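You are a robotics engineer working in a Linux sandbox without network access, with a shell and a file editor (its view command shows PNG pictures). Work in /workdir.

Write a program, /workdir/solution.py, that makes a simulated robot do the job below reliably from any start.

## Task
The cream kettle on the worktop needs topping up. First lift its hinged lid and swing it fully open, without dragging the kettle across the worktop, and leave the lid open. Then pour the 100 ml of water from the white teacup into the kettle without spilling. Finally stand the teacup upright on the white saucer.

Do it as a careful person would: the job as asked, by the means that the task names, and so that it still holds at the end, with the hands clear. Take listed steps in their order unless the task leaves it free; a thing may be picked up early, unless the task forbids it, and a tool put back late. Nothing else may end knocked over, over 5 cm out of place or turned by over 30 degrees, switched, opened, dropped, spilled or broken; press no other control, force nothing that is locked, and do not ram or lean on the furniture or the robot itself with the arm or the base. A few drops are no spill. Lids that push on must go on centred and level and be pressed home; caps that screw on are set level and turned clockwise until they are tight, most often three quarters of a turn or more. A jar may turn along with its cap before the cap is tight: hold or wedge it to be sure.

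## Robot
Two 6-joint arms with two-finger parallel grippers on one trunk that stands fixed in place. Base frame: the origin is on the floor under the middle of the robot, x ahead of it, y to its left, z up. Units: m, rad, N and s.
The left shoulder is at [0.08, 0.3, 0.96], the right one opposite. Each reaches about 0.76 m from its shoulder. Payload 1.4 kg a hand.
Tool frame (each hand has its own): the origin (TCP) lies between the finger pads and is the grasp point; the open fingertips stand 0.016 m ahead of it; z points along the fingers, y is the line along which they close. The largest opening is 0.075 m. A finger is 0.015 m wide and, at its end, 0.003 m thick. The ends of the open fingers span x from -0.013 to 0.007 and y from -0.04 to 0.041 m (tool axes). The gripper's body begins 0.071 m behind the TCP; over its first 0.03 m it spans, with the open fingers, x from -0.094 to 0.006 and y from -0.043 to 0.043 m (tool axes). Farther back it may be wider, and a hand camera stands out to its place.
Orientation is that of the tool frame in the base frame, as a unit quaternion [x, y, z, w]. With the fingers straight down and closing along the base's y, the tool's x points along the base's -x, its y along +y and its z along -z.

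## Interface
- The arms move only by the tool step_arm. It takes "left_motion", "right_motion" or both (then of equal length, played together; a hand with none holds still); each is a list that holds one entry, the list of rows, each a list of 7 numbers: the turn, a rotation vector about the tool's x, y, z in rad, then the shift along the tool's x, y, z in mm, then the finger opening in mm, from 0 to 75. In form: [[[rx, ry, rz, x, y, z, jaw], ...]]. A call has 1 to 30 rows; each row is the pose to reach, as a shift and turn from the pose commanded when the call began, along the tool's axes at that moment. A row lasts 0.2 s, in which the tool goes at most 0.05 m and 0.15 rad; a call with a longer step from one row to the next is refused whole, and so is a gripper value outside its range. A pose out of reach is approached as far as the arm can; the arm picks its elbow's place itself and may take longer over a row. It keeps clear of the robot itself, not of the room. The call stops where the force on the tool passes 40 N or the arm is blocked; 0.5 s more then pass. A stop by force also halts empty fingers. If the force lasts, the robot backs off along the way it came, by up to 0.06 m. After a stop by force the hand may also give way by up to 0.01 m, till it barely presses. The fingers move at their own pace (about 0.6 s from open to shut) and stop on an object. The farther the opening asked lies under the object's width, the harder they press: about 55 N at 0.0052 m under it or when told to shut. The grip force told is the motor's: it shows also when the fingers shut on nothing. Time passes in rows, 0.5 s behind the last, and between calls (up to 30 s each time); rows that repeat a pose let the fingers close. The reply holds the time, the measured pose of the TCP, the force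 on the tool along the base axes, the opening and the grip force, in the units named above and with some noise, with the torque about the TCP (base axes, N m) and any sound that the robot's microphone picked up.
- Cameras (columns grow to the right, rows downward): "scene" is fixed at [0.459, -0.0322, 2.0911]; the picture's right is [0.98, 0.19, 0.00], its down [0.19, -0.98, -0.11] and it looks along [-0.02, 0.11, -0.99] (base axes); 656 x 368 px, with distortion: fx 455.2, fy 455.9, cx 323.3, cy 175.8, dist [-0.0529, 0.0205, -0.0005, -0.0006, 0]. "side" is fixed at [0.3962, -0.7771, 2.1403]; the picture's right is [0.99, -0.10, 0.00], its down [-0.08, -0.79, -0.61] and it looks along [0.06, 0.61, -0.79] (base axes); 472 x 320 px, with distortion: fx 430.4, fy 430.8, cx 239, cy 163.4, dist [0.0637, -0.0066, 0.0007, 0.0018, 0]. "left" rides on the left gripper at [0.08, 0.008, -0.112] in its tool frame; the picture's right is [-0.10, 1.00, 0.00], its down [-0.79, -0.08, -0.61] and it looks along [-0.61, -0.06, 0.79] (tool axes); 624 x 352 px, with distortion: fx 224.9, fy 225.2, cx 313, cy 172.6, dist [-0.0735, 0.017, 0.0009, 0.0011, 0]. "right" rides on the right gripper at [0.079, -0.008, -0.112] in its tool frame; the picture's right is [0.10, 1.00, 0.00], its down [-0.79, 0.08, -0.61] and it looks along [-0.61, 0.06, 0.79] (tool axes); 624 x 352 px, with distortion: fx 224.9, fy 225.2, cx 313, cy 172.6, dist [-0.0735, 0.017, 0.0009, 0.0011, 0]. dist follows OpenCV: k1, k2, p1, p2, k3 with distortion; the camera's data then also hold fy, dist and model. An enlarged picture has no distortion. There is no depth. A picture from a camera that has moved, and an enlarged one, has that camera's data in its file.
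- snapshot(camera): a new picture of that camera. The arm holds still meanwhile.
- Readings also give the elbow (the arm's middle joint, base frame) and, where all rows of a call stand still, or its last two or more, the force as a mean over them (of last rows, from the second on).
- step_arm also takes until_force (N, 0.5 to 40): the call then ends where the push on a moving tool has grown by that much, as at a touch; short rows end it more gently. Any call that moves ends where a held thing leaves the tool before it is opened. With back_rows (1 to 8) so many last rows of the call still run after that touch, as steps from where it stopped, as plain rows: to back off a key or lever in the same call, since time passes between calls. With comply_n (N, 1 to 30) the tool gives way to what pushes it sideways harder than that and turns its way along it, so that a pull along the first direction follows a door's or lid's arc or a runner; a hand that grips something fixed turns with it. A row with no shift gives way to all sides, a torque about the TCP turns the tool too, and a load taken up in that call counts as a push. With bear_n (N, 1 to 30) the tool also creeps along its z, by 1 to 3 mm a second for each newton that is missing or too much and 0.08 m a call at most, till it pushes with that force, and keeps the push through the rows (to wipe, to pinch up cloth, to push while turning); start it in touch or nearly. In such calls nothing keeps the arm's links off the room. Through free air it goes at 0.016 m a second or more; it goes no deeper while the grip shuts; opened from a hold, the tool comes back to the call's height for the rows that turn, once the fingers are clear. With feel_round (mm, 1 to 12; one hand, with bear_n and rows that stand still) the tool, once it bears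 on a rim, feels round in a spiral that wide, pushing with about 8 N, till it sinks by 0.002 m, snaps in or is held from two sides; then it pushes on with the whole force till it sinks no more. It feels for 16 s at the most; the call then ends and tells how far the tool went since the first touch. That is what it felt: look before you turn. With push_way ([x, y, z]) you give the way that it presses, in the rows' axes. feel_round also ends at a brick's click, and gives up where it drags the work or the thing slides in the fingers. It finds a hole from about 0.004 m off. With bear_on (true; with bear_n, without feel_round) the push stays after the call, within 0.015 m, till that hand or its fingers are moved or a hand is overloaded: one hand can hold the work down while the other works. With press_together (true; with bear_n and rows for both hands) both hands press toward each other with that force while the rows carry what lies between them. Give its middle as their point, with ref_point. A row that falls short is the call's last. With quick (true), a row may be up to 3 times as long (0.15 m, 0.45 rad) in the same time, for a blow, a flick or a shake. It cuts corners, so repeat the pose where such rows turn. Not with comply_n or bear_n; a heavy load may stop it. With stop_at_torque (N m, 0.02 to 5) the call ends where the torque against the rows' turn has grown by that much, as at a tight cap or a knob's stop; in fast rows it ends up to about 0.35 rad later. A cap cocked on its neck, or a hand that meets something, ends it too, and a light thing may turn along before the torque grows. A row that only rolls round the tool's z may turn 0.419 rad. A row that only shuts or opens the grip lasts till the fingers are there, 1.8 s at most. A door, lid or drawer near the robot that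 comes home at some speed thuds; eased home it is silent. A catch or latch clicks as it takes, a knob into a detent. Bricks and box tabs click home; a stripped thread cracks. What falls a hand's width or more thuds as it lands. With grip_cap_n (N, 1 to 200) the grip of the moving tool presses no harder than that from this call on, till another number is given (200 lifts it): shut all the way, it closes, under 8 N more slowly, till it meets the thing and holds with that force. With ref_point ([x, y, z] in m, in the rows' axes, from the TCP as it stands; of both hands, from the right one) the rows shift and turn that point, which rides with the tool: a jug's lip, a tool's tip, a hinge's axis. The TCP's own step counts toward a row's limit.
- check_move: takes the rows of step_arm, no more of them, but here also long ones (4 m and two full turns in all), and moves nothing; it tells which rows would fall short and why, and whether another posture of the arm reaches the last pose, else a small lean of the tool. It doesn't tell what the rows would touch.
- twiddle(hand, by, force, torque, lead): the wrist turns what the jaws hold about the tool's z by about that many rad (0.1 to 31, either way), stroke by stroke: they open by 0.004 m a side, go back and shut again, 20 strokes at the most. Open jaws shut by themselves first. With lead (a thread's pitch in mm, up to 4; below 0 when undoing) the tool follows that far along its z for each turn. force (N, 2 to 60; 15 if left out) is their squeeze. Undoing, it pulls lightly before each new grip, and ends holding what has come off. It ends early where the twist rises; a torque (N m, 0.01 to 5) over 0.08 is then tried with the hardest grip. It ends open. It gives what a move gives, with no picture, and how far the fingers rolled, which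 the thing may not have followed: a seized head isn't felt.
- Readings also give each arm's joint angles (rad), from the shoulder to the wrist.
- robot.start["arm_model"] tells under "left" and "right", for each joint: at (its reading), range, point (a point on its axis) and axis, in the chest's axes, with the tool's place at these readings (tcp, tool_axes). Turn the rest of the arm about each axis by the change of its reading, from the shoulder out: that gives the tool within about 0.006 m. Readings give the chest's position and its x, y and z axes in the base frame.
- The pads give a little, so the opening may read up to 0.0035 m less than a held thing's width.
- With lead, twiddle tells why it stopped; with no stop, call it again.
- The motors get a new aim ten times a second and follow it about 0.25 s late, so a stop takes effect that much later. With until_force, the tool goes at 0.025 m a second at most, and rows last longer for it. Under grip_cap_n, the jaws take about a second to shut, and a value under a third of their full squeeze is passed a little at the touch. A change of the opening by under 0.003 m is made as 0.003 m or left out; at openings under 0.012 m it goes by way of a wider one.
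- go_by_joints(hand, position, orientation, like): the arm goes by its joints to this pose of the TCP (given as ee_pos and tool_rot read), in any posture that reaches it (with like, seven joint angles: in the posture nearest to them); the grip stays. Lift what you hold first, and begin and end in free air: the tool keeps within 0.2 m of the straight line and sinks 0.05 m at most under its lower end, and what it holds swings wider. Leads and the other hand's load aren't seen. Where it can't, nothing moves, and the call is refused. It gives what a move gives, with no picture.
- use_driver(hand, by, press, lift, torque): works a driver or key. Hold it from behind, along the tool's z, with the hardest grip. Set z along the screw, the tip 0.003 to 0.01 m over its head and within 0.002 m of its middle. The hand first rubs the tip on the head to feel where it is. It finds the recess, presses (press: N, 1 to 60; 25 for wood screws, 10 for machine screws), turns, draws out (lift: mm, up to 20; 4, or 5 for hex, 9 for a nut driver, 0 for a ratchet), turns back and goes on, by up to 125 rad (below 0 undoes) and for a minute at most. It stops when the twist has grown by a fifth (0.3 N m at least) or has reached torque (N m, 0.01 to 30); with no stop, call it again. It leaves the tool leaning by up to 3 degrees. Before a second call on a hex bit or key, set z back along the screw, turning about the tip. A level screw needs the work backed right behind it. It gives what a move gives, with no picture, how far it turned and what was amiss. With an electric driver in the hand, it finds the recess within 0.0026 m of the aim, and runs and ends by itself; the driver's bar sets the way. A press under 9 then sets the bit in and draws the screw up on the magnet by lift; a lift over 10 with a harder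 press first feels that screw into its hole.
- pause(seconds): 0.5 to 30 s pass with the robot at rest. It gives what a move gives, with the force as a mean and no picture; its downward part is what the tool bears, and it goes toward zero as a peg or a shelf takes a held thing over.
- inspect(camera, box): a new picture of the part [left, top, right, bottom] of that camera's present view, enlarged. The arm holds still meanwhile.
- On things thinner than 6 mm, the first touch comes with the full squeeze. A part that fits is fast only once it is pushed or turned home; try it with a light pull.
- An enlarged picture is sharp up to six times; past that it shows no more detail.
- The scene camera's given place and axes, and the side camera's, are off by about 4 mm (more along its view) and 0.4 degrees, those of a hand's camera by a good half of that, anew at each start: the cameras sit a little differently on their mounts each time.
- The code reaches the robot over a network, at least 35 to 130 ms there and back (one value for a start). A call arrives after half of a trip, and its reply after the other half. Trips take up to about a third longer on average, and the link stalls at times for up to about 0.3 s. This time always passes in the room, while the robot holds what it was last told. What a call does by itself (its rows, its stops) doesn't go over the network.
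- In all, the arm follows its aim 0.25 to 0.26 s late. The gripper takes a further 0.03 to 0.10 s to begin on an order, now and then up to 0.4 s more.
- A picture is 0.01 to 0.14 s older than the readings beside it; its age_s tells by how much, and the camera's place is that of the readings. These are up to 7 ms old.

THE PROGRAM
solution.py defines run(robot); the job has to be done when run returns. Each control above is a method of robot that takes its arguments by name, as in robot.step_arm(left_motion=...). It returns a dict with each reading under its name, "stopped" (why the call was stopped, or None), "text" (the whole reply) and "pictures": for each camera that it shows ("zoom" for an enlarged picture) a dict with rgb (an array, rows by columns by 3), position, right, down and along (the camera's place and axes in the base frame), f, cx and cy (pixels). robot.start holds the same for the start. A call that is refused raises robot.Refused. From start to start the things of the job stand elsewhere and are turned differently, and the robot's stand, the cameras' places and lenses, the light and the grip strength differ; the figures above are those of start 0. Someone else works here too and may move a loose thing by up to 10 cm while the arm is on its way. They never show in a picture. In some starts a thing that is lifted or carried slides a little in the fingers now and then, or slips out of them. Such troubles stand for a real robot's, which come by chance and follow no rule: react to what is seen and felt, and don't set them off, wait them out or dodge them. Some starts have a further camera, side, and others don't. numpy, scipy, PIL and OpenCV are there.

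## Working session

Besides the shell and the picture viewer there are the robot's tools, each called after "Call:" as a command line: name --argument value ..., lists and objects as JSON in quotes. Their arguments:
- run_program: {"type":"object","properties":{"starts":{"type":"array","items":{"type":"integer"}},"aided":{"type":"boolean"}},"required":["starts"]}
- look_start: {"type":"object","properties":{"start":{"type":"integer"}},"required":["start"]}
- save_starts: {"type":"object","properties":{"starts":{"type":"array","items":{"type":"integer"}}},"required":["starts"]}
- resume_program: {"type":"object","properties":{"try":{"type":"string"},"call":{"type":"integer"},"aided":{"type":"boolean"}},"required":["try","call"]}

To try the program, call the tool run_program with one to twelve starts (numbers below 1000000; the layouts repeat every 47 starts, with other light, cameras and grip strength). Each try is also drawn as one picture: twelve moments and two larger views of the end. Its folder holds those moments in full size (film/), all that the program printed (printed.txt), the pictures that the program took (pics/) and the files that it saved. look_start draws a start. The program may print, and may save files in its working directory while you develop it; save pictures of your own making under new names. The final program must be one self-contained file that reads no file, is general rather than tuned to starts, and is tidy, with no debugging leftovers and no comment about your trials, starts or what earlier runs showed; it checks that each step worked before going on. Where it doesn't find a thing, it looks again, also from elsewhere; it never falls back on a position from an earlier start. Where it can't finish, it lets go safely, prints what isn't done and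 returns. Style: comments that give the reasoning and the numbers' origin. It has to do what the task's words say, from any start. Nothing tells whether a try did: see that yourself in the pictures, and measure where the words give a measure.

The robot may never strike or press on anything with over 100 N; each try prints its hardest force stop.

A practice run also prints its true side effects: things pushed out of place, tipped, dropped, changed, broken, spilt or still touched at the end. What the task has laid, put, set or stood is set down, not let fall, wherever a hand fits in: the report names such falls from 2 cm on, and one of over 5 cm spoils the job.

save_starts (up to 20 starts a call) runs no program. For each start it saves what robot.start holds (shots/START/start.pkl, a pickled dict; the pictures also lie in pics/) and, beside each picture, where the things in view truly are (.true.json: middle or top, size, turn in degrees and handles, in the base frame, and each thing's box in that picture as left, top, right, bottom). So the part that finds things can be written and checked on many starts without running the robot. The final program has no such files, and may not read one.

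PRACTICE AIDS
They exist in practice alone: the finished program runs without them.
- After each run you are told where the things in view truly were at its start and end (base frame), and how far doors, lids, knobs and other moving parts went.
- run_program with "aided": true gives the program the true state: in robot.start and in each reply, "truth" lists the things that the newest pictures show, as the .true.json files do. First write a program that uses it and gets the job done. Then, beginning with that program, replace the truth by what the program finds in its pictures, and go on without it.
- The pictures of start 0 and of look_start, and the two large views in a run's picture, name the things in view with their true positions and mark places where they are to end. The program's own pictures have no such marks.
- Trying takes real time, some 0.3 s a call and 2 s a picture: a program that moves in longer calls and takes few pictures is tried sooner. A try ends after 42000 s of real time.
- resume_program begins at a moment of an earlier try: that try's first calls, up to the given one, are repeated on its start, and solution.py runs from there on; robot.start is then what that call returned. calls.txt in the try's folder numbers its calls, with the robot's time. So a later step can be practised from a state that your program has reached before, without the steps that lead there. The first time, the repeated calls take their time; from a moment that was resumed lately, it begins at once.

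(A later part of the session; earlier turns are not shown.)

View /tmp/m.png

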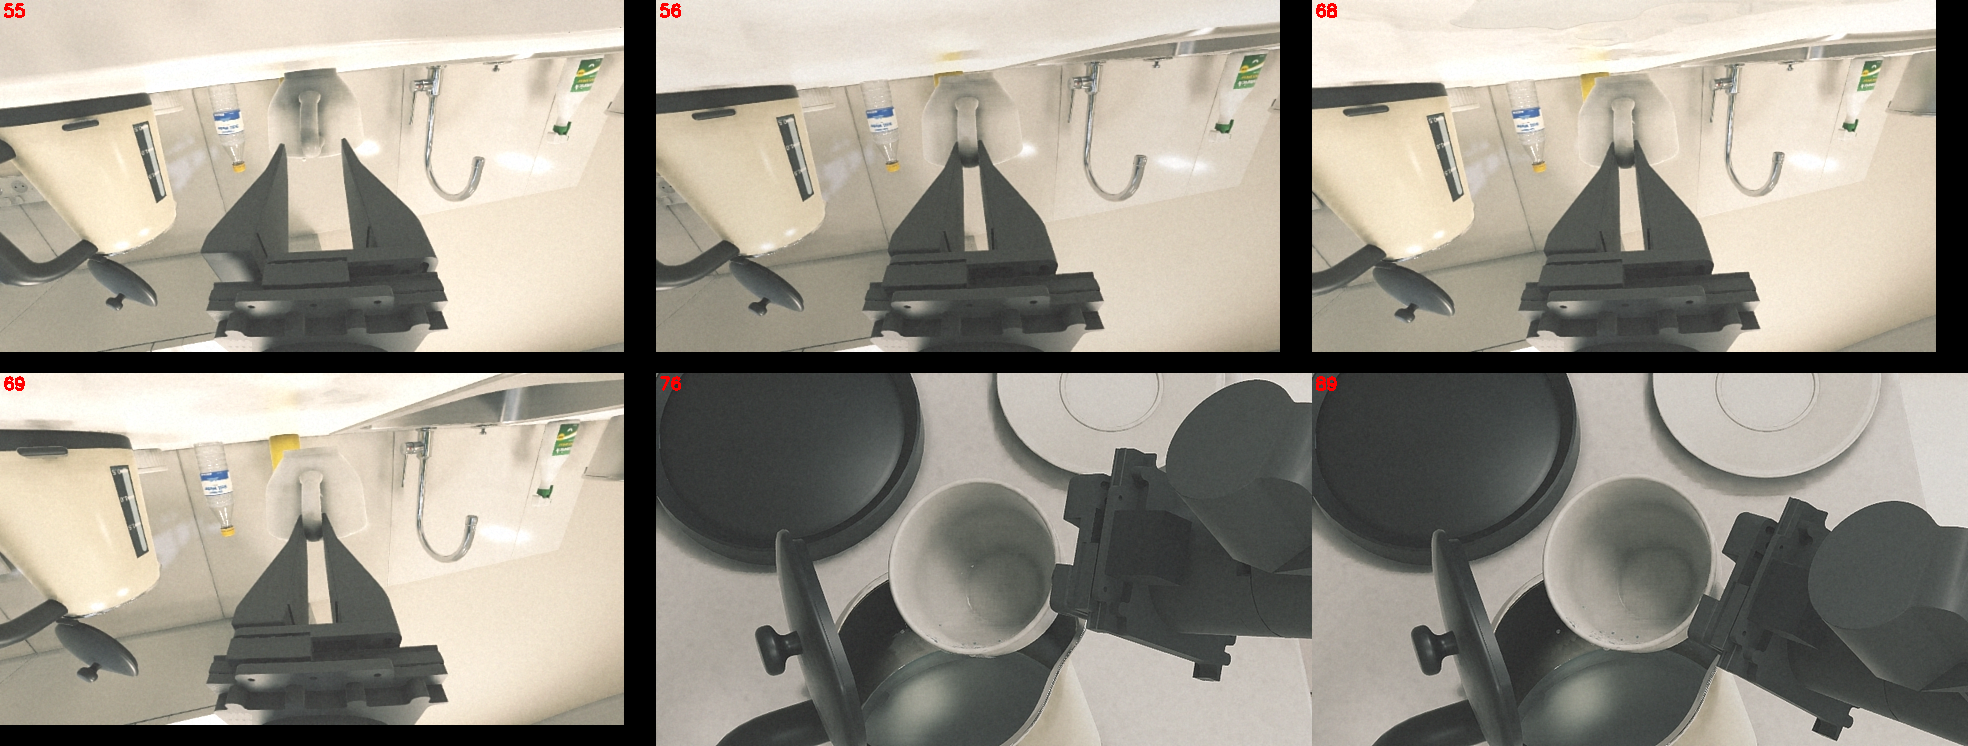

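```bash
cd /workdir && wc -l src/*.py && cat mk.sh && cat all.sh && cat t_dry.py && grep -n "def water" -A45 src/b_sight.py
```

```text
   183 src/a_geometry.py
   506 src/b_sight.py
   285 src/c_room.py
   208 src/d_l_lid_plans.py
   168 src/d_m_cup_plans.py
   126 src/e_rig.py
   217 src/f_scout.py
   418 src/g_job.py
  2111 total
cat src/[a-y]_*.py > core.py; cp core.py solution.py; for f in "$@"; do cat dev/$f.py >> solution.py; done; python -m py_compile solution.py && python -c "import core"
export OMP_NUM_THREADS=1 OPENBLAS_NUM_THREADS=1
(python $1 $(seq 0 2 46) > /tmp/a.txt 2>&1 & python $1 $(seq 1 2 46) > /tmp/b.txt 2>&1; wait); cat /tmp/a.txt /tmp/b.txt | sort -n
"""Dry run of the whole job with perfect tracking and no pictures."""
from t_lid import *
import traceback
class Stub:
    class Refused(Exception): pass
    start={'pictures':{}}
    def pause(s,seconds): return {}
class Dry(Job):
    def __init__(s,n,moved=None):
        super().__init__(Stub()); S,edge=world(n); s.sight=S; s.true_edge=edge; s.log=[]; s.q={h:PARK[h].copy() for h in SIDE}; s.rows=0; s.low=9; s.jawfor=0.023; s.fixed_cameras=['x']
        if moved: moved(S,edge)
        S.front_edge=lambda p:edge
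    def joints(s,h): return s.q[h]
    def width(s,h): return s.jaw[h] or s.jawfor
    def snapshot(s,c): return None
    def accept(s,*a): return None
    def find(s,*a,**k): pass
    def watch(s,h,thing,needed=True):
        if not needed: return
        s.views.append(thing)
    views=[]
    def watch_held(s,*a,**k): pass
    def lean(s,*a): pass
    def work_catch(s,h,g,hold): s.log.append('U%s%d/%d-%s'%(h[0],*np.round(g[:2]*57.3),hold.name[0])); return True
    def lid_is_open(s): return s.sight.lid>deg(79)
    def shows_lid_open(s,p): return s.sight.lid>deg(79)
    def close_ups(s,t): return []
    def shows_water(s): return False
    def push_lid(s,*a): s.log.append('push'); super().push_lid(*a)
    def take_cup(s,plan):
        if plan.picks: _,h,k,p,f=plan.picks[0]; s.jawfor=0.01; s.log.append('%s%d%s'%(h[0],k,'P'*bool(f)))
        super().take_cup(plan)
    def send(s,moves,**o):
        for h,(poses,origin) in moves.items():
            if np.allclose(origin,np.eye(4)): continue
            d,a=gap(np.r_[[origin],poses[:-1]],poses); assert len(poses)<=30 and d.max()<0.05 and a.max()<0.15,(len(poses),d.max(),a.max())
            q,sp=solve(h,poses); s.q[h]=q[-1]; s.rows+=len(poses)+4
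            if sp.min()<-0.02: s.log.append('[lim %.2f]'%sp.min())
def dry(n,moved=None):
    t=time.time(); j=Dry(n,moved)
    for step in (j.survey,j.open_lid,j.pour,j.serve):
        try: step()
        except Setback as e: j.log.append('FAIL %s: %s'%(step.__name__,e)); break
        except Exception: j.log.append('CRASH '+traceback.format_exc()[-400:]); break
    print('%2d'%n,'%3.0fs cpu %3.0fs'%(j.rows*0.2,time.time()-t),*j.log,flush=True)
if __name__=='__main__':
    for n in [int(a) for a in sys.argv[1:]]: dry(n)
425:    def water(self, picture, cups):
426-        """How much greener (Lab units) than its rim the inside of a cup at these poses looks:
427-        2.5 to 6 with water in it, up to 2 without. It needs a view from well above."""
428-        camera = self.camera(picture)
429-        inside, rim = (picture.at(picture.lab, picture.pixels(camera, carry(cups, turned([ring], 12)))[0])
430-                       for ring in ((0.012, 0.045), (CUP_R, CUP_TOP)))
431-        return np.median(rim[..., 1], 1) - np.median(inside[..., 1], 1)
432-
433-    def handle_marks(self, picture, turns):
434-        """For each of these turns of the cup about its axis, by how many pixels more of its handle's
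435-        outline lies on edges than would by chance, and how many are in view."""
436-        camera, frames, hidden = self.camera(picture), self.frames(picture.joints), self.screens(picture)
437-        if "kettle" in frames:
438-            hidden += [carry(frames[name], points) for name, _, points in PARTS["kettle"]]
439-        marks = []
440-        for turn in turns:
441-            frames["handle"] = frames["cup"] @ frame(rot(Z, turn))
442-            outline = Outline(picture, camera, frames, PARTS["cup"], hidden, 2.0)
443-            mine = outline.rides == "handle"
444-            uv, normal = picture.pixels(camera, outline.points(frames)[mine])[0], outline.normal[mine]
445-            votes = picture.agreement(uv + np.array([-1.5, 0, 1.5])[:, None, None] * normal, normal, WHITE, 1.2)
446-            marks.append(((votes.max(0) - CHANCE).sum(), len(uv)))
447-        return 2.0 * np.transpose(marks)
448-
449-    def front_edge(self, picture):
450-        """x of the worktop's front edge: the first line across a view from above on the way from the
451-        kettle to the robot. The worktop's grain makes steps of up to 2 Lab units, the edge 9 or more."""
452-        nearest = self.pose("kettle")[0, 3]
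453-        xs, ys = np.arange(nearest, nearest - 0.5, -0.002), np.arange(-0.3, 0.3, 0.005)
454-        uv = picture.pixels(self.camera(picture), block(xs, ys, (WORKTOP,)))[0].reshape(len(xs), len(ys), 2)
455-        lab = cv2.blur(picture.at(picture.lab, uv), (5, 1))
456-        steps = np.median(np.linalg.norm(lab[4:] - lab[:-4], axis=-1) * picture.inside(uv[4:]), axis=1)
457-        first = np.argmax(steps > 4.0)
458-        return xs[2 + first + np.argmax(steps[first:first + 4])] if steps[first] > 4.0 else None
459-
460-    def search(self, picture, thing, low, high, count=3, full=False):
461-        """The likeliest poses of a standing thing between two corners, best first, with scores."""
462-        camera, frames = self.camera(picture), self.frames(picture.joints)
463-        hidden = self.screens(picture)
464-        hidden += [carry(frames[n], p) for other in self.base if other != thing and other != "saucer"
465-                   for n, _, p in PARTS[other]]
466-
467-        def scores(x, y, yaw, parts, shifts, blur):
468-            pose = standing(x, y, yaw)
469-            own = {thing: pose, "handle": pose, "lid": pose @ lid_swing(self.lid)}
470-            outline = Outline(picture, camera, own, parts, (), 4.0)
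```

```bash
cd /workdir && cat src/g_job.py
```

```text
# ---------------------------------------------------------------------------- the job

# The share of PRY and the pull on the knob. They grow in small steps, since what is left over flings the lid.
PULSES = [(share, 3.0) for share in np.linspace(0.2, 1, 5)] + [(1.0, pull) for pull in np.arange(5.0, 18, 2)]
LIGHT_SQUEEZE = 8       # lets the knob pivot between the pads with 1 N on the kettle, which slides at 2.5 N
LID_DOWN = deg(1.5)     # between latched and lying on the catch, at 3 degrees
RESTING = 3.0           # on the kettle between pulls
CUP_WEIGHT = 1.8        # between empty and full, by how far the arm sags


def strength(lead, extra=0.0):
    """The most force of which lead is the lead for each newton, on top of an extra lead. The robot ends
    a call where a joint trails by 0.5 rad, or where the force with the joints' friction reads 40 N."""
    return min(np.min((0.47 - np.sign(lead) * extra) / np.maximum(np.abs(lead), 1e-6)), 28.0)


class Job(Scout):

    def __init__(self, robot):
        super().__init__(robot)
        self.grip = self.taken_from = None      # how and where the held cup was picked up
        self.unlatched = self.fit_to_pour = self.poured = False
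        self.tips = 0                           # how often the cup was tipped far enough to run empty
        self.effort = 1.0                       # how many times the pulls of PULSES the catch gets next
        self.pours = (None, None)               # a pose of the kettle, and each grip's cost of pouring there

    # ---- the lid

    def shows_lid_open(self, pictures):
        """Whether pictures show the lid standing at its stop; the estimate follows the answer."""
        self.sight.loosen("kettle", six(0.002, 0, 0, 0.03))
        shares = []
        for angle in (LID_DOWN, LID_OPEN):
            self.sight.reset("lid", deg(1.5), angle)
            found = np.reshape([self.sight.fit(picture, ["kettle"]).support["lid"] for picture in pictures], (-1, 2))
            shares.append(found[:, 0] @ found[:, 1] / max(found[:, 1].sum(), LEAST_OUTLINE))
        # The open kettle's dark mouth passes for half of a shut lid.
        is_open = shares[1] > max(0.6 * shares[0], 0.2)
        self.sight.reset("lid", deg(1.5), LID_OPEN if is_open else LID_DOWN)
        return is_open

    def lid_is_open(self):
        self.find("kettle")
        return self.shows_lid_open(list(self.close_ups("kettle")))

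    def hold_kettle(self, hand, hold, pose, start):
        """Take hold of the kettle's handle, or bear on its spout."""
        if hold is ON_HANDLE:
            self.reach(hand, "kettle", start, pose, hold.jaw)
            self.set_jaw(hand, 0.0)
            if abs(self.width(hand) - 2 * KETTLE_HANDLE_R) > 0.007:
                raise Setback("the fingers missed the kettle's handle")
        else:
            # It ends clear of the spout, whatever the errors; leaning brings the fingers down on it.
            self.reach(hand, "kettle", start, raised(pose, 0.009), hold.jaw)
        self.way_out[hand] = self.way_out[hand][:2] + (RESTING * Z,)
        self.lean(hand, -RESTING * Z)
        if (self.tool(hand) @ np.r_[hold.point, 1])[2] < WORKTOP + (pose @ np.r_[hold.point, 1])[2] - 0.01:
            raise Setback("the fingers slid off the kettle's " + hold.name)

    def take_knob(self, hand, grip, squeeze):
        pose = on_knob(grip, self.sight.lid)
        self.reach(hand, "kettle", raised(backed(pose, STAND_OFF), 0.008), pose, KNOB_JAW)
        self.set_jaw(hand, 0.0, squeeze)
        self.check_knob(hand)

    def check_knob(self, hand):
        if abs(self.width(hand) - 2 * KNOB_R) > 0.007:
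            raise Setback("the knob isn't in the fingers")

    def unlatch(self):
        plan = plan_unlatching(self.sight)
        if not plan:
            raise Setback("the arms can't both get to the kettle where it stands")
        hand, grip, hold, pose, start = plan
        self.hold_kettle(other(hand), hold, pose, start)
        self.take_knob(hand, grip, FULL_SQUEEZE)
        if not self.work_catch(hand, grip, hold):
            raise Setback("the lid's catch didn't give")
        self.unlatched = True
        self.clear_hands()

    def work_catch(self, hand, grip, hold):
        """Pry, twist and pull ever harder, and press with the other hand meanwhile; tells whether the knob came
        up. The soft arm stores each force like a spring, so it is brief and taken back at once."""
        holder, kettle, shut = other(hand), self.sight.pose("kettle"), self.tool(hand)
        knob = shut @ shift(KNOB_IN_HAND) @ frame(rot(Y, grip[1] - PRY_TILT))
        self.glide(hand, knob @ shift(-KNOB_IN_HAND), spin=0.08)
        pull = self.lead(hand, Z, KNOB_IN_HAND)
        # With little lever, prying would only use up the wrist's strength.
        most = PRY * np.clip(pry_lever(grip[0]) / 0.02, 0.3, 1)
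        pry = most * (pull - self.lead(hand, Z, RIM_IN_HAND))
        twist = self.lead(hand, torque=TWIST * np.sin(grip[0]) * kettle[:3, :3] @ heading(grip[0]))
        through = carry(inverse(self.tool(holder)) @ kettle, hold.through[None])[0]
        press, rest = self.lead(holder, kettle[:3, :3] @ hold.force, through), self.joints(holder)
        resting, last = rest + self.lead(holder, -RESTING * Z), self.joints(hand)
        turn, limit, effort = np.zeros(3), 0.005, self.effort
        self.effort = min(effort + 0.5, 2.0)
        for share, force in PULSES:
            lie = frame(from_vector(turn) @ knob[:3, :3], knob[:3, 3])
            base = self.readings(hand, lie @ shift(-KNOB_IN_HAND))
            # The kettle's own weight holds it down against some 5 N of the pull.
            force = min(effort * force, strength(pull, twist + share * pry), strength(press) + 5.0)
            taut, hard = base + 0.5 * twist + 0.1 * pry + 2.0 * pull, base + twist + share * pry + force * pull
            down = rest + np.clip(force + 0.5 * share * most, 8.0, strength(press)) * press
            # The arm takes three rows to build up the whole force.
            self.play({hand: [last, taut] + 4 * [hard] + [taut, taut], holder: [resting] + 6 * [down] + [resting]})
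            last = taut
            self.check_knob(hand)
            # While the catch holds, the pads give by 3 mm at first and 2 mm a pull at most; the freed
            # knob jumps by 5 mm or more.
            rise = carry(self.tool(hand), KNOB_IN_HAND[None])[0, 2] - knob[2, 3]
            if rise > limit:
                break
            limit = min(rise + 0.0035, 0.008)
            # The next pulse begins from where the fingers have come to lie, unless they keep slipping.
            turn = np.clip(to_vector(self.tool(hand)[:3, :3] @ knob[:3, :3].T), -deg(10), deg(10))
        # Back off the rim; a newton of pull stays, so that the lid isn't pressed home again.
        base = self.readings(hand, lie @ frame(rot(Y, PRY_TILT - grip[1])) @ shift(-KNOB_IN_HAND))
        self.play({hand: np.linspace(last, base + pull, 4), holder: 4 * [resting]})
        return rise > limit

    def swing(self, hand, poses, start, end):
        """Take the lid from the angle start to end with the tool poses that poses(angle) gives in the
        kettle's frame. A few newtons against its stop would drag the kettle, so the last of the way is
        measured by the hand's camera. From 3 degrees short of its stop it goes home by itself."""
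        angles = deg(np.arange(0, 95, 0.5))
        for aim_at in [min(end, LID_OPEN - deg(8))] + 4 * [end + deg(1)]:
            kettle = self.sight.pose("kettle")
            kettle = shift((self.tool(hand) - kettle @ poses(start))[:3, 3]) @ kettle
            # The arm lags upward, where it is soft, and would pull the kettle along where it is stiff.
            # So it goes in short pieces, each from where it has really got to.
            stops = np.linspace(start, aim_at, int(abs(aim_at - start) / deg(7)) + 2)
            for piece in zip(stops, stops[1:]):
                way = kettle @ np.array([poses(angle) for angle in np.linspace(*piece, 5)[1:]])
                self.follow(hand, self.readings(hand, way), 0.03, 0.35)
                if gap(self.tool(hand), way[-1])[0] > 0.022:     # the joints' friction explains 15 mm
                    raise Setback("the lid doesn't follow the hand")
            distances = gap(self.tool(hand), kettle @ np.array([poses(angle) for angle in angles]))[0]
            self.sight.reset("lid", deg(3), angles[distances.argmin()])
            self.sight.loosen("kettle", six(0.001, 0, 0, 0.01))
            seen = self.accept(self.snapshot(hand), "kettle")
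            start = self.sight.lid
            if start > end - (deg(2) if seen else 0.0):
                break

    def push_lid(self, hand, push, end):
        """Take the lid over from the other hand and push it on to the angle end."""
        start = self.sight.lid - deg(3)
        self.reach(hand, "kettle", backed(under_lid(push, start), STAND_OFF), under_lid(push, start), 0.0)
        self.park(other(hand))
        self.swing(hand, lambda angle: under_lid(push, angle), start, end)
        away = -0.045 * self.sight.pose("kettle")[:3, 0] if end == LID_OPEN else -STAND_OFF * self.tool(hand)[:3, 2]
        self.way_out[hand] = (0.0, away + (0.01 if end == LID_OPEN else -0.003) * Z, None)

    def open_lid(self):
        if self.lid_is_open():
            return
        if not self.unlatched:
            self.unlatch()
            self.sight.reset("lid", deg(1.5), LID_DOWN)
            self.find("kettle")
        plan = plan_swing(self.sight)
        if not plan:
            raise Setback("no arm can swing the lid where the kettle stands")
        hand, grip, reach, pushes = plan
        self.take_knob(hand, grip, LIGHT_SQUEEZE)
        self.unlatched = False      # unless the lid follows
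        self.swing(hand, lambda angle: on_knob(grip, angle), self.sight.lid, reach)
        self.check_knob(hand)
        self.unlatched = True
        lid = self.sight.pose("kettle") @ lid_swing(self.sight.lid)
        self.way_out[hand] = (KNOB_JAW, 0.008 * lid[:3, 2] - STAND_OFF * self.tool(hand)[:3, 2], None)
        for push, end in pushes:
            hand = other(hand)
            self.push_lid(hand, push, end)
        self.clear_hands()
        if not self.lid_is_open():
            raise Setback("the lid didn't stay open")

    # ---- handling the cup

    def holds_cup(self):
        hand = self.sight.holder
        return hand is not None and self.width(hand) > self.grip.width[0]

    def cup(self):
        return self.sight.frames({hand: self.joints(hand) for hand in SIDE})["cup"]

    def watch_held(self, target=None, needed=False):
        """Measure how the cup sits in the fingers, where it may slide, and where the target is."""
        hand = self.sight.holder
        if not self.holds_cup():
            raise Setback("the cup slipped out of the fingers")
        # The load bends the wrist by up to 2 degrees more than its readings tell.
        self.sight.loosen((hand, "play"), deg([0.1, 0.2, 0.3, 0.8, 0.3, 0.3]))
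        self.sight.loosen("cup", six(0.001, 0.001, 0.02, 0.02))
        picture = self.snapshot(hand)
        best = self.sight.fit(picture, ["cup"])
        for slide in (0.003, 0.008):
            # Between the pads it can only pivot and slide; that is believed where it fits clearly better.
            axes, place = self.sight.pose("cup")[:3, :3], self.sight.pose("cup")[:3, 3]
            self.sight.loosen("cup", slide * np.array([np.r_[X @ axes, 0, 0, 0], np.r_[Z @ axes, 0, 0, 0],
                                                       50 * np.r_[np.cross(Y, place) @ axes, Y @ axes]]))
            tried = self.sight.fit(picture, ["cup"])
            best = tried if tried.support["cup"][0] > best.support["cup"][0] + 0.06 else best
        if best.support["cup"][0] >= 0.3:
            self.sight.mean, self.sight.cov = best.mean, best.cov
        elif best.support["cup"][1] >= LEAST_OUTLINE:
            raise Setback("the cup isn't seen in the fingers")
        if target:
            self.sight.loosen(target, six(0.0015, 0, 0, 0.02))
            # The cup hides much from the hand's camera, so the fixed cameras have the first word.
            fixed = self.confirm(target) if needed else None
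            own = fixed is not False and self.accept(picture, target, self.sight.base)
            if fixed is False or (needed and not fixed and not own):
                raise Setback("the %s isn't where it was" % target)

    def take_cup(self, plan):
        if not plan.picks:
            raise Setback("no arm can take the cup where it stands")
        _, hand, kind, place, self.fit_to_pour = plan.picks[0]
        self.grip, turn = CUP_GRIPS[kind], frame(rot(Z, TURNS[place]))
        self.reach(hand, "cup", turn @ self.grip.start, turn @ self.grip.tool, self.grip.jaw)
        self.taken_from = self.sight.pose("cup")
        self.set_jaw(hand, 0.0)
        if self.width(hand) >= self.grip.width[1] and kind < len(POURING_GRIPS):
            # The handle flares toward the wall, so the fingers went too deep.
            self.set_jaw(hand, self.grip.jaw)
            self.settle(hand, backed(self.tool(hand), 0.004))
            self.set_jaw(hand, 0.0)
        if not self.grip.width[0] < self.width(hand) < self.grip.width[1]:
            raise Setback("the fingers missed the cup")
        self.sight.put("cup", inverse(self.tool(hand)) @ self.taken_from, six(0.002, 0.002, 0.03, 0.05), hand)
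        self.lean(hand, CUP_WEIGHT * Z, self.sight.pose("cup")[:3, 3])
        for height in (0.02, LIFT):
            self.settle(hand, raised(self.taken_from, height) @ inverse(self.sight.pose("cup")), within=0.005, tries=2)
            self.watch_held()
        self.way_out[hand] = None

    def put_cup(self, plan):
        """Stand the held cup at the plan's best place."""
        hand = self.sight.holder
        stands = plan.set_downs(hand, self.grip, self.sight.pose("cup"), self.cup())
        if not len(stands):
            raise Setback("the %s arm has nowhere to put the cup" % hand)
        on_saucer = np.allclose(stands[0][:3, 3], well(self.sight), atol=0.005)
        target = "saucer" if on_saucer else None

        def tool_at(height):
            stand = frame(stands[0][:3, :3], well(self.sight)) if on_saucer else stands[0]
            return raised(stand, height) @ inverse(self.sight.pose("cup"))

        self.travel(hand, lambda: tool_at(LIFT), lambda needed: self.watch_held(target, needed))
        self.settle(hand, tool_at(0.018), within=0.003)
        self.watch_held(target)
        self.settle(hand, tool_at(0.005), within=0.002)
        self.lower_and_release(hand, tool_at(0.0)[2, 3])

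    def lower_and_release(self, hand, height):
        """Hand the weight over in small steps until the cup sinks no more. The force reading is too
        rough to feel it; in free air a step sinks the hand by 3 mm or more, once friction is overcome."""
        heights = [self.tool(hand)[2, 3]]
        while len(heights) < 4 or (len(heights) < 14 and heights[-4] - heights[-1] > 0.003):
            self.lean(hand, -CUP_WEIGHT / 3 * Z, self.sight.pose("cup")[:3, 3])
            heights.append(self.tool(hand)[2, 3])
        if heights[-1] > height + 0.013:
            self.glide(hand, raised(self.tool(hand), LIFT))
            raise Setback("the cup met something on its way down")
        cup = self.cup()
        away = self.tool(hand)[:3, :3] @ (inverse(self.grip.tool) @ self.grip.start)[:3, 3]
        self.way_out[hand] = (self.grip.jaw, away + 0.005 * Z, None)
        foot = np.r_[cup[:2, 3], WORKTOP + WELL_FLOOR * (np.linalg.norm((cup[:3, 3] - well(self.sight))[:2]) < WELL_R)]
        self.sight.put("cup", frame(rot(Z, np.arctan2(cup[1, 0], cup[0, 0])), foot), six(0.004, 0, 0, 0.06))
        self.park(hand)

    # ---- pouring and serving

    def pour_costs(self):
        kettle = self.sight.pose("kettle")
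        if self.pours[0] is None or np.dot(gap(kettle, self.pours[0]), [1, 0.1]) > 0.012:
            costs = {}
            for hand in SIDE:
                room = Room(self.sight, hand)
                room.poses.pop("cup", None)
                for kind, grip in enumerate(POURING_GRIPS):
                    costs[hand, kind] = plan_pour(room, inverse(grip.tool))[0]
            self.pours = (kettle, costs)
        return self.pours[1]

    def plan_pour(self, hand):
        ways = plan_pour(self.room(hand), self.sight.pose("cup"))[1]
        if ways is None:
            self.fit_to_pour = False
            raise Setback("the arm can't pour with the cup held like this")
        return ways

    def shows_water(self):
        picture = self.close_up("scene", carry(self.cup(), CUP_TOP * Z[None])[0], EXTENT["cup"])
        return bool(picture and self.sight.water(picture, self.cup()[None])[0] > 2.3)

    def tip_cup(self):
        hand = self.sight.holder
        ways = self.plan_pour(hand)

        def tool_at(way):
            return pouring(self.sight.pose("kettle"), way) @ inverse(self.sight.pose("cup"))

        self.travel(hand, lambda: tool_at(ways[0]), lambda needed: self.watch_held("kettle", needed))
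        self.watch_held("kettle", True)
        if not self.shows_lid_open([self.snapshot(hand), *self.close_ups("kettle")]):
            raise Setback("the lid isn't open any more")
        if rate(self.room(hand), tool_at(ways), PINCH, -0.15, cup=self.sight.pose("cup"))[2].min() < 0.002:
            raise Setback("the pour has to be planned anew for how the cup sits now")
        self.settle(hand, tool_at(ways[0]), within=0.004)
        path = self.readings(hand, tool_at(np.concatenate([np.linspace(a, b, 6)[1:] for a, b in zip(ways, ways[1:])])))
        upright = self.joints(hand)
        # In one brisk sweep: a thin, slow stream clings to the cup and runs off its foot.
        self.follow(hand, path, speed=0.15, spin=0.6)
        self.watch_held()
        self.settle(hand, tool_at(ways[-1]), within=0.01, tries=2)
        self.note(self.robot.pause(seconds=2.0))
        self.tips += int(self.cup()[2, 2] < np.cos(deg(86)))
        self.follow(hand, np.r_[path[-2::-1], [upright]], speed=0.1, spin=0.5)
        # What still looks green after a second full tip is a reflection.
        self.poured = self.tips > self.shows_water()
        if not self.poured:
            raise Setback("the cup isn't empty yet")

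    def pour(self):
        for _ in range(5):
            if self.poured:
                return
            if self.sight.lid < LID_OPEN / 2:
                if self.sight.holder:
                    self.put_cup(CupPlan(self.sight, self.taken_from, self.pour_costs()))
                self.open_lid()
            self.find("kettle")
            if not self.sight.holder:
                self.find("saucer")
                self.find("cup", full=True)
            plan = CupPlan(self.sight, self.taken_from if self.sight.holder else self.cup(), self.pour_costs())
            if not self.sight.holder:
                self.take_cup(plan)
            if self.fit_to_pour:
                self.tip_cup()
            else:
                self.put_cup(plan)
        raise Setback("the cup didn't get into a grip to pour from")

    def serve(self):
        for _ in range(5):
            self.find("saucer")
            if not self.sight.holder:
                self.find("cup")
                # The saucer's well leaves the cup's foot 10 mm of play.
                if np.linalg.norm((self.cup()[:3, 3] - well(self.sight))[:2]) < 0.012:
                    return
            plan = CupPlan(self.sight, self.taken_from if self.sight.holder else self.cup())
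            if not self.sight.holder:
                self.take_cup(plan)
            self.put_cup(plan)
        raise Setback("the cup didn't get onto the saucer")

    # ---- after a setback

    def clear_hands(self):
        """Free and park each hand that doesn't hold the cup."""
        hand = self.sight.holder
        if hand and not self.holds_cup():
            cup = self.cup()
            self.sight.put("cup", standing(*cup[:2, 3], np.arctan2(cup[1, 0], cup[0, 0])), six(0.01, 0, 0, 0.2))
            self.way_out[hand] = self.way_out[hand] or (self.grip.jaw, 0.02 * Z, None)
        # The hand on the knob goes first, while the other still steadies the kettle.
        free = sorted((hand for hand in SIDE if hand != self.sight.holder), key=lambda h: -self.tool(h)[2, 3])
        for hand in free:
            self.leave(hand)
        for hand in free if self.sight.edge else ():
            self.park(hand)

    def recover(self):
        self.sight.failed_aims += [self.last_aim] * bool(self.last_aim)
        self.last_aim = None
        self.clear_hands()

    def give_up(self):
        if self.holds_cup():
            self.put_cup(CupPlan(self.sight, self.taken_from))
        self.clear_hands()


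def attempt(robot, action):
    """Whether an action went through."""
    try:
        action()
        return True
    except (Setback, robot.Refused) as trouble:
        print("Setback:", trouble)
        return False


def run(robot):
    job = Job(robot)
    steps = [("finding the things", job.survey), ("opening the lid", job.open_lid),
             ("pouring the water", job.pour), ("standing the cup on the saucer", job.serve),
             ("leaving the lid open", job.open_lid)]
    for index, (_, step) in enumerate(steps):
        for _ in range(8):
            if attempt(robot, step):
                break
            attempt(robot, job.recover)
        else:
            any(attempt(robot, job.give_up) for _ in range(3))
            print("Not done:", ", ".join(name for name, _ in steps[index:]))
            return
    print("Done: the lid is open, the water is in the kettle and the cup stands on the saucer.")
```

```bash
cd /workdir && cat src/a_geometry.py src/e_rig.py
```

```text
"""Top up the kettle from the teacup, then stand the teacup on the saucer.

The joint readings put the hands several degrees from where they really are, so one estimate
(class Sight) holds the places of the things together with the errors of joints and cameras, and
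every picture improves it. The reach is short for this job, so each grip is chosen by trying many
against the arm's kinematics and a model of the room. Units: m, rad, N, in the base frame.
"""
from collections import namedtuple

import cv2
import numpy as np
from scipy.sparse.csgraph import dijkstra
from scipy.spatial.distance import cdist
from scipy.spatial.transform import Rotation

X, Y, Z = np.eye(3)
deg = np.radians


# ---------------------------------------------------------------------------- geometry

def unit(v):
    v = np.asarray(v, float)
    return v / np.maximum(np.linalg.norm(v, axis=-1, keepdims=True), 1e-12)


def rot(axis, angle):
    """Rotation matrices about unit axes; both arguments broadcast."""
    axis, angle = np.asarray(axis, float), np.asarray(angle, float)[..., None, None]
    k = np.cross(np.eye(3), axis[..., None, :])
    return np.eye(3) + np.sin(angle) * k + (1 - np.cos(angle)) * (k @ k)


def from_vector(v):
    return rot(unit(v), np.linalg.norm(v, axis=-1))


def to_vector(R):
    return Rotation.from_matrix(R).as_rotvec()


def frame(R=np.eye(3), p=(0.0, 0.0, 0.0)):
    """4 x 4 poses from rotations and positions; both arguments broadcast."""
    R, p = np.asarray(R, float), np.asarray(p, float)
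    T = np.zeros(np.broadcast_shapes(R.shape[:-2], p.shape[:-1]) + (4, 4))
    T[..., :3, :3], T[..., :3, 3], T[..., 3, 3] = R, p, 1.0
    return T


def shift(v):
    return frame(p=v)


def inverse(T):
    R = np.swapaxes(T[..., :3, :3], -1, -2)
    return frame(R, -(R @ T[..., :3, 3:])[..., 0])


def carry(T, points):
    """Points (n, 3) taken through poses (..., 4, 4)."""
    return points @ np.swapaxes(T[..., :3, :3], -1, -2) + T[..., None, :3, 3]


def small_pose(six):
    return frame(from_vector(six[3:]), six[:3])


def heading(angle):
    angle = np.asarray(angle, float)
    return np.stack([np.cos(angle), np.sin(angle), np.zeros_like(angle)], -1)


def aim(azimuth, tilt, roll):
    """Tool axes whose fingers lean by tilt from straight down toward azimuth."""
    return rot(Z, azimuth) @ rot(Y, np.pi - np.asarray(tilt)) @ rot(Z, roll)


def grid(*axes):
    return [a.ravel() for a in np.meshgrid(*axes, indexing="ij")]


# ---------------------------------------------------------------------------- the arms
# Lengths, the forearm's bend and the joint ranges are those of robot.start["arm_model"], without
# its third joint, which doesn't move. The right arm is the left one mirrored.

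SIDE = {"left": 1.0, "right": -1.0}
ARM_FOOT = np.array([0.06, 0.3, 0.96])
SHOULDER_OUT, UPPER_ARM, FOREARM, WRIST_LINK, FOREARM_BEND = 0.02, 0.264, 0.2522, 0.0741, 0.2402
WRIST_TO_TCP = np.array([0.044, 0.0, 0.1663])
CAMERA_STALK = np.array([[0.0, 0.0, -0.12], [0.087, 0.0, -0.12]])    # its ends, in the tool frame
JOINT_LOW = np.array([-2.583, -1.536, 0.035, -1.536, 0.035, -2.059])
JOINT_HIGH = np.array([3.019, 2.059, 3.054, 1.536, 3.107, 2.059])
LEAST_ELBOW = 0.25      # a straighter elbow gains under 4 mm of reach and tracks badly
JAW_OPEN, PINCH = 0.075, 0.008      # the latter about what the jaws stand at with the cup


def forward(hand, q):
    """Tool pose, the points shoulder / elbow / first and second wrist joint, and the latter's axis."""
    q, s = np.asarray(q, float), SIDE[hand]
    swing = rot(Z, -s * q[..., 0])
    out = swing[..., 0]

    def link(length, pitch):
        return length * (np.sin(pitch)[..., None] * out + np.cos(pitch)[..., None] * Z)

    pitch = q[..., 1] + q[..., 2] + q[..., 3]
    shoulder = ARM_FOOT * [1, s, 1] + SHOULDER_OUT * out
    elbow = shoulder + link(UPPER_ARM, q[..., 1])
    wrist1 = elbow + link(FOREARM, q[..., 1] + q[..., 2] - FOREARM_BEND)
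    wrist2 = wrist1 + link(WRIST_LINK, pitch)
    R = swing @ rot(Y, pitch) @ rot(X, -s * (q[..., 4] - np.pi / 2)) @ rot(Z, -s * q[..., 5])
    return (frame(R, wrist2 + R @ WRIST_TO_TCP), np.stack([shoulder, elbow, wrist1, wrist2], -2),
            link(1.0, pitch - np.pi / 2))


def solve(hand, T):
    """Joint angles for tool poses (elbow up), and how far (rad) they keep from the arm's limits."""
    s, R = SIDE[hand], T[..., :3, :3]
    wrist = T[..., :3, 3] - R @ WRIST_TO_TCP - ARM_FOOT * [1, s, 1]
    azimuth = np.arctan2(wrist[..., 1], wrist[..., 0])
    M = rot(Z, -azimuth) @ R
    pitch = (np.arctan2(M[..., 0, 2], M[..., 2, 2]) + 0.8) % (2 * np.pi) - 0.8
    out = np.hypot(wrist[..., 0], wrist[..., 1]) - SHOULDER_OUT - WRIST_LINK * np.sin(pitch)
    up = wrist[..., 2] - WRIST_LINK * np.cos(pitch)
    cosine = (out ** 2 + up ** 2 - UPPER_ARM ** 2 - FOREARM ** 2) / (2 * UPPER_ARM * FOREARM)
    bend = np.arccos(np.clip(cosine, -1, 1))
    lift = np.arctan2(out, up) - np.arctan2(FOREARM * np.sin(bend), UPPER_ARM + FOREARM * np.cos(bend))
    elbow = bend + FOREARM_BEND
    q = np.stack([-s * azimuth, lift, elbow, pitch - lift - elbow,
                  np.pi / 2 + s * np.arcsin(np.clip(M[..., 1, 2], -1, 1)),
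                  -s * np.arctan2(M[..., 1, 0], M[..., 1, 1])], -1)
    room = np.minimum(q - JOINT_LOW, JOINT_HIGH - q).min(-1)
    return q, np.minimum(room, bend - LEAST_ELBOW - np.maximum(cosine - 1, 0))


# ---------------------------------------------------------------------------- the things
# Sizes were measured in enlarged pictures, to about 1 mm. Each thing's own frame stands on its
# axis at its foot, with x toward its handle.

WORKTOP = 0.91
KETTLE_FOOT_R, KETTLE_FOOT, KETTLE_TOP_R, KETTLE_TOP = 0.078, 0.0134, 0.059, 0.196
KETTLE_HANDLE = np.array([[0.063, 0, 0.177], [0.096, 0, 0.180], [0.113, 0, 0.173], [0.121, 0, 0.159],
                          [0.127, 0, 0.072], [0.1235, 0, 0.0575], [0.112, 0, 0.046], [0.081, 0, 0.036]])
KETTLE_HANDLE_R = 0.0113
SPOUT_TIP = np.array([-0.082, 0.0, 0.197])
SWITCH_YAW = deg(-60)
SWITCH = 0.1125 * heading(SWITCH_YAW) + 0.021 * Z
HINGE = np.array([0.058, 0.0, 0.199])
LID_R, LID_FRONT = 0.059, -0.042        # the lid is round, but cut straight at the spout
LID_PROFILE = [(0.058, 0.1965), (LID_R, 0.201), (0.052, 0.2027), (0.04, 0.2047), (0.022, 0.2063), (0.0, 0.207)]
PLUG_R, PLUG_ENDS, LID_UNDERSIDE = 0.052, (-0.039, 0.045), 0.194     # what sits in the kettle's mouth
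LID_OPEN = deg(82)
KNOB, KNOB_R, KNOB_HALF = np.array([-0.015, 0.0, 0.221]), 0.0117, 0.0043
CUP_R, CUP_TOP = 0.0427, 0.062
CUP_PROFILE = [(0.022, 0.0), (0.0277, 0.010), (0.0344, 0.019), (0.0392, 0.029), (0.0412, 0.043), (CUP_R, CUP_TOP)]
CUP_HANDLE = np.array([[0.044, 0, 0.053], [0.055, 0, 0.055], [0.064, 0, 0.046], [0.063, 0, 0.034],
                       [0.054, 0, 0.026], [0.035, 0, 0.018]])
CUP_HANDLE_R, CUP_HANDLE_HALF_WIDTH = 0.0035, 0.0056
SAUCER_R, SAUCER_TOP, WELL_R, WELL_FLOOR = 0.0747, 0.0185, 0.032, 0.009


def standing(x, y, yaw=0.0):
    return frame(rot(Z, yaw), [x, y, WORKTOP])


def lid_swing(angle):
    """Pose of the lid in the kettle's frame (identity when shut)."""
    return shift(HINGE) @ frame(rot(Y, angle)) @ shift(-HINGE)


def turned(profile, n=48, centre=(0.0, 0.0, 0.0)):
    """Points of a solid of revolution with these (radius, height) pairs."""
    ring = heading(np.arange(n) * 2 * np.pi / n)
    return np.concatenate([r * ring + z * Z for r, z in profile]) + centre


def rod(a, b, radii):
    ball = turned([(np.cos(e), np.sin(e)) for e in deg([-90, -60, -30, 0, 30, 60, 90])], 12) * radii
    return np.concatenate([a + ball, b + ball])


def block(xs, ys, zs):
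    return np.stack(grid(xs, ys, zs), -1)


# ---------------------------------------------------------------------------- the robot

# N m for 1 rad, from how far each joint gave way under the forces that the robot reported.
JOINT_STIFFNESS = np.array([80.0, 80.0, 80.0, 10.0, 10.0, 10.0])
FULL_SQUEEZE = 200      # lifts the cap on the grip


class Setback(Exception):
    """A step didn't work; the message says why."""


def timed(path, clock, times):
    return np.stack([np.interp(times, clock, joint) for joint in np.transpose(path)], -1)


class Rig:
    """The robot's calls, in terms of joint paths, true poses and pictures."""

    def __init__(self, robot):
        self.robot, self.reading, self.sight = robot, robot.start, Sight()
        self.jaw = {hand: JAW_OPEN for hand in SIDE}
        self.fixed_cameras = [c for c in ("scene", "side") if c in robot.start["pictures"]]

    def joints(self, hand):
        return np.delete(np.array(self.reading[hand + "_joint angles"], float), 2)

    def tool(self, hand):
        return self.sight.arm(hand, self.joints(hand))[0]

    def width(self, hand):
        return self.reading[hand + "_width"]

    def note(self, reply):
        if "left_joint angles" in reply and "right_joint angles" in reply:
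            self.reading = reply
        return reply

    def wrap(self, camera, data):
        return Picture(camera, data, {h: self.joints(h) for h in SIDE}, {h: self.width(h) for h in SIDE})

    def snapshot(self, camera):
        return self.wrap(camera, self.note(self.robot.snapshot(camera=camera))["pictures"][camera])

    def close_up(self, camera, point, radius):
        """A fixed camera's enlarged picture of a ball round point; None if that's out of its view."""
        whole = self.wrap(camera, self.robot.start["pictures"][camera])
        uv, depth = whole.pixels(self.sight.camera(whole), np.asarray(point)[None])
        half = radius * whole.focal[0] / depth[0]
        if not whole.inside(uv[0], 0):
            return None
        box = np.r_[np.maximum(uv[0] - half, 0), np.minimum(uv[0] + half, whole.size)]
        reply = self.note(self.robot.inspect(camera=camera, box=[int(round(v)) for v in box]))
        return self.wrap(camera, reply["pictures"]["zoom"])

    def send(self, moves, **options):
        """moves gives each hand's poses and the pose from which they count. Rows count from the last
        command, so counting from the measured pose keeps the lead that sag and friction need."""
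        for hand, (poses, origin) in moves.items():
            steps = inverse(origin) @ poses
            jaw = np.full(len(steps), 1000 * self.jaw[hand])
            options[hand + "_motion"] = [np.c_[to_vector(steps[:, :3, :3]), 1000 * steps[:, :3, 3], jaw].tolist()]
        stopped = self.note(self.robot.step_arm(**options))["stopped"]
        if stopped:
            raise Setback("the arm stopped (%s)" % stopped)

    def follow(self, hand, path, speed=0.2, spin=0.6, start=None):
        """Run along a joint path from start, or from where the arm is, easing in and out."""
        path = np.r_[[self.joints(hand) if start is None else start], path]
        poses = forward(hand, path)[0]
        distance, angle = gap(poses[:-1], poses[1:])
        clock = np.r_[0, np.cumsum(np.maximum(distance / speed, angle / spin) + 1e-6)]
        # Rows last 0.2 s; the pace rises over the first three of a call and falls over its last three.
        calls = int(clock[-1] / 0.2 / 26) + 1
        count = int(np.ceil(clock[-1] / calls / 0.2)) + 3
        pace = np.minimum(np.minimum(np.arange(1, count + 1), np.arange(count, 0, -1)), 4.0)
        origin = poses[0]
        for call in range(calls):
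            times = (call + np.cumsum(pace) / pace.sum()) * clock[-1] / calls
            rows = forward(hand, timed(path, clock, times))[0]
            self.send({hand: (rows, origin)})
            origin = rows[-1]

    def play(self, keys):
        """Take both hands as fast as rows allow through joint commands; the first are the present ones."""
        poses = {hand: forward(hand, q)[0] for hand, q in keys.items()}
        distance, angle = np.max([gap(p[:-1], p[1:]) for p in poses.values()], 0)
        clock = np.r_[0, np.cumsum(np.maximum(distance / 0.045, angle / 0.135) // 1 + 1)]
        times = np.arange(1, clock[-1] + 1)
        self.send({hand: (forward(hand, timed(q, clock, times))[0], poses[hand][0]) for hand, q in keys.items()})

    def readings(self, hand, poses):
        q, space = self.sight.readings_for(hand, poses)
        if space.min() < -0.3:
            raise Setback("the %s arm can't reach that far" % hand)
        return q

    def glide(self, hand, pose, speed=0.06, spin=0.35):
        """Go straight to a true tool pose."""
        self.follow(hand, self.readings(hand, between(self.tool(hand), pose, 12)[1:]), speed, spin)

    def settle(self, hand, pose, within=0.0015, tries=4):
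        """Friction leaves the tool some millimetres short; ask for the rest until it is there. A joint
        that sticks may then jump past the goal, so a near miss counts the more the longer it takes."""
        for tried in range(tries):
            distance, angle = gap(self.tool(hand), pose)
            if distance < within + 0.0003 * tried and angle < deg(2):
                break
            self.glide(hand, pose)

    def lead(self, hand, force=(0, 0, 0), at=(0, 0, 0), torque=(0, 0, 0)):
        """How far the joints' command has to lead for the hand to exert a torque, and a force at a point
        of its tool frame. Leading in the joints, unlike along the force, adds no sideways push."""
        q = self.joints(hand)
        tool, nudged = forward(hand, q)[0], forward(hand, q + 1e-6 * np.eye(6))[0]
        slopes = np.c_[nudged[:, :3, 3] - tool[:3, 3], to_vector(nudged[:, :3, :3] @ tool[:3, :3].T)] / 1e-6
        return slopes @ np.r_[force, torque + np.cross(tool[:3, :3] @ at, force)] / JOINT_STIFFNESS

    def lean(self, hand, force, at=(0, 0, 0)):
        self.follow(hand, np.linspace(0, 1, 8)[1:, None] * self.lead(hand, force, at) + self.joints(hand), 0.05, 0.3)

    def set_jaw(self, hand, jaw, squeeze=FULL_SQUEEZE):
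        if jaw != self.jaw[hand]:
            self.jaw[hand] = jaw
            self.send({hand: (np.tile(np.eye(4), (6, 1, 1)), np.eye(4))}, grip_cap_n=squeeze)
```

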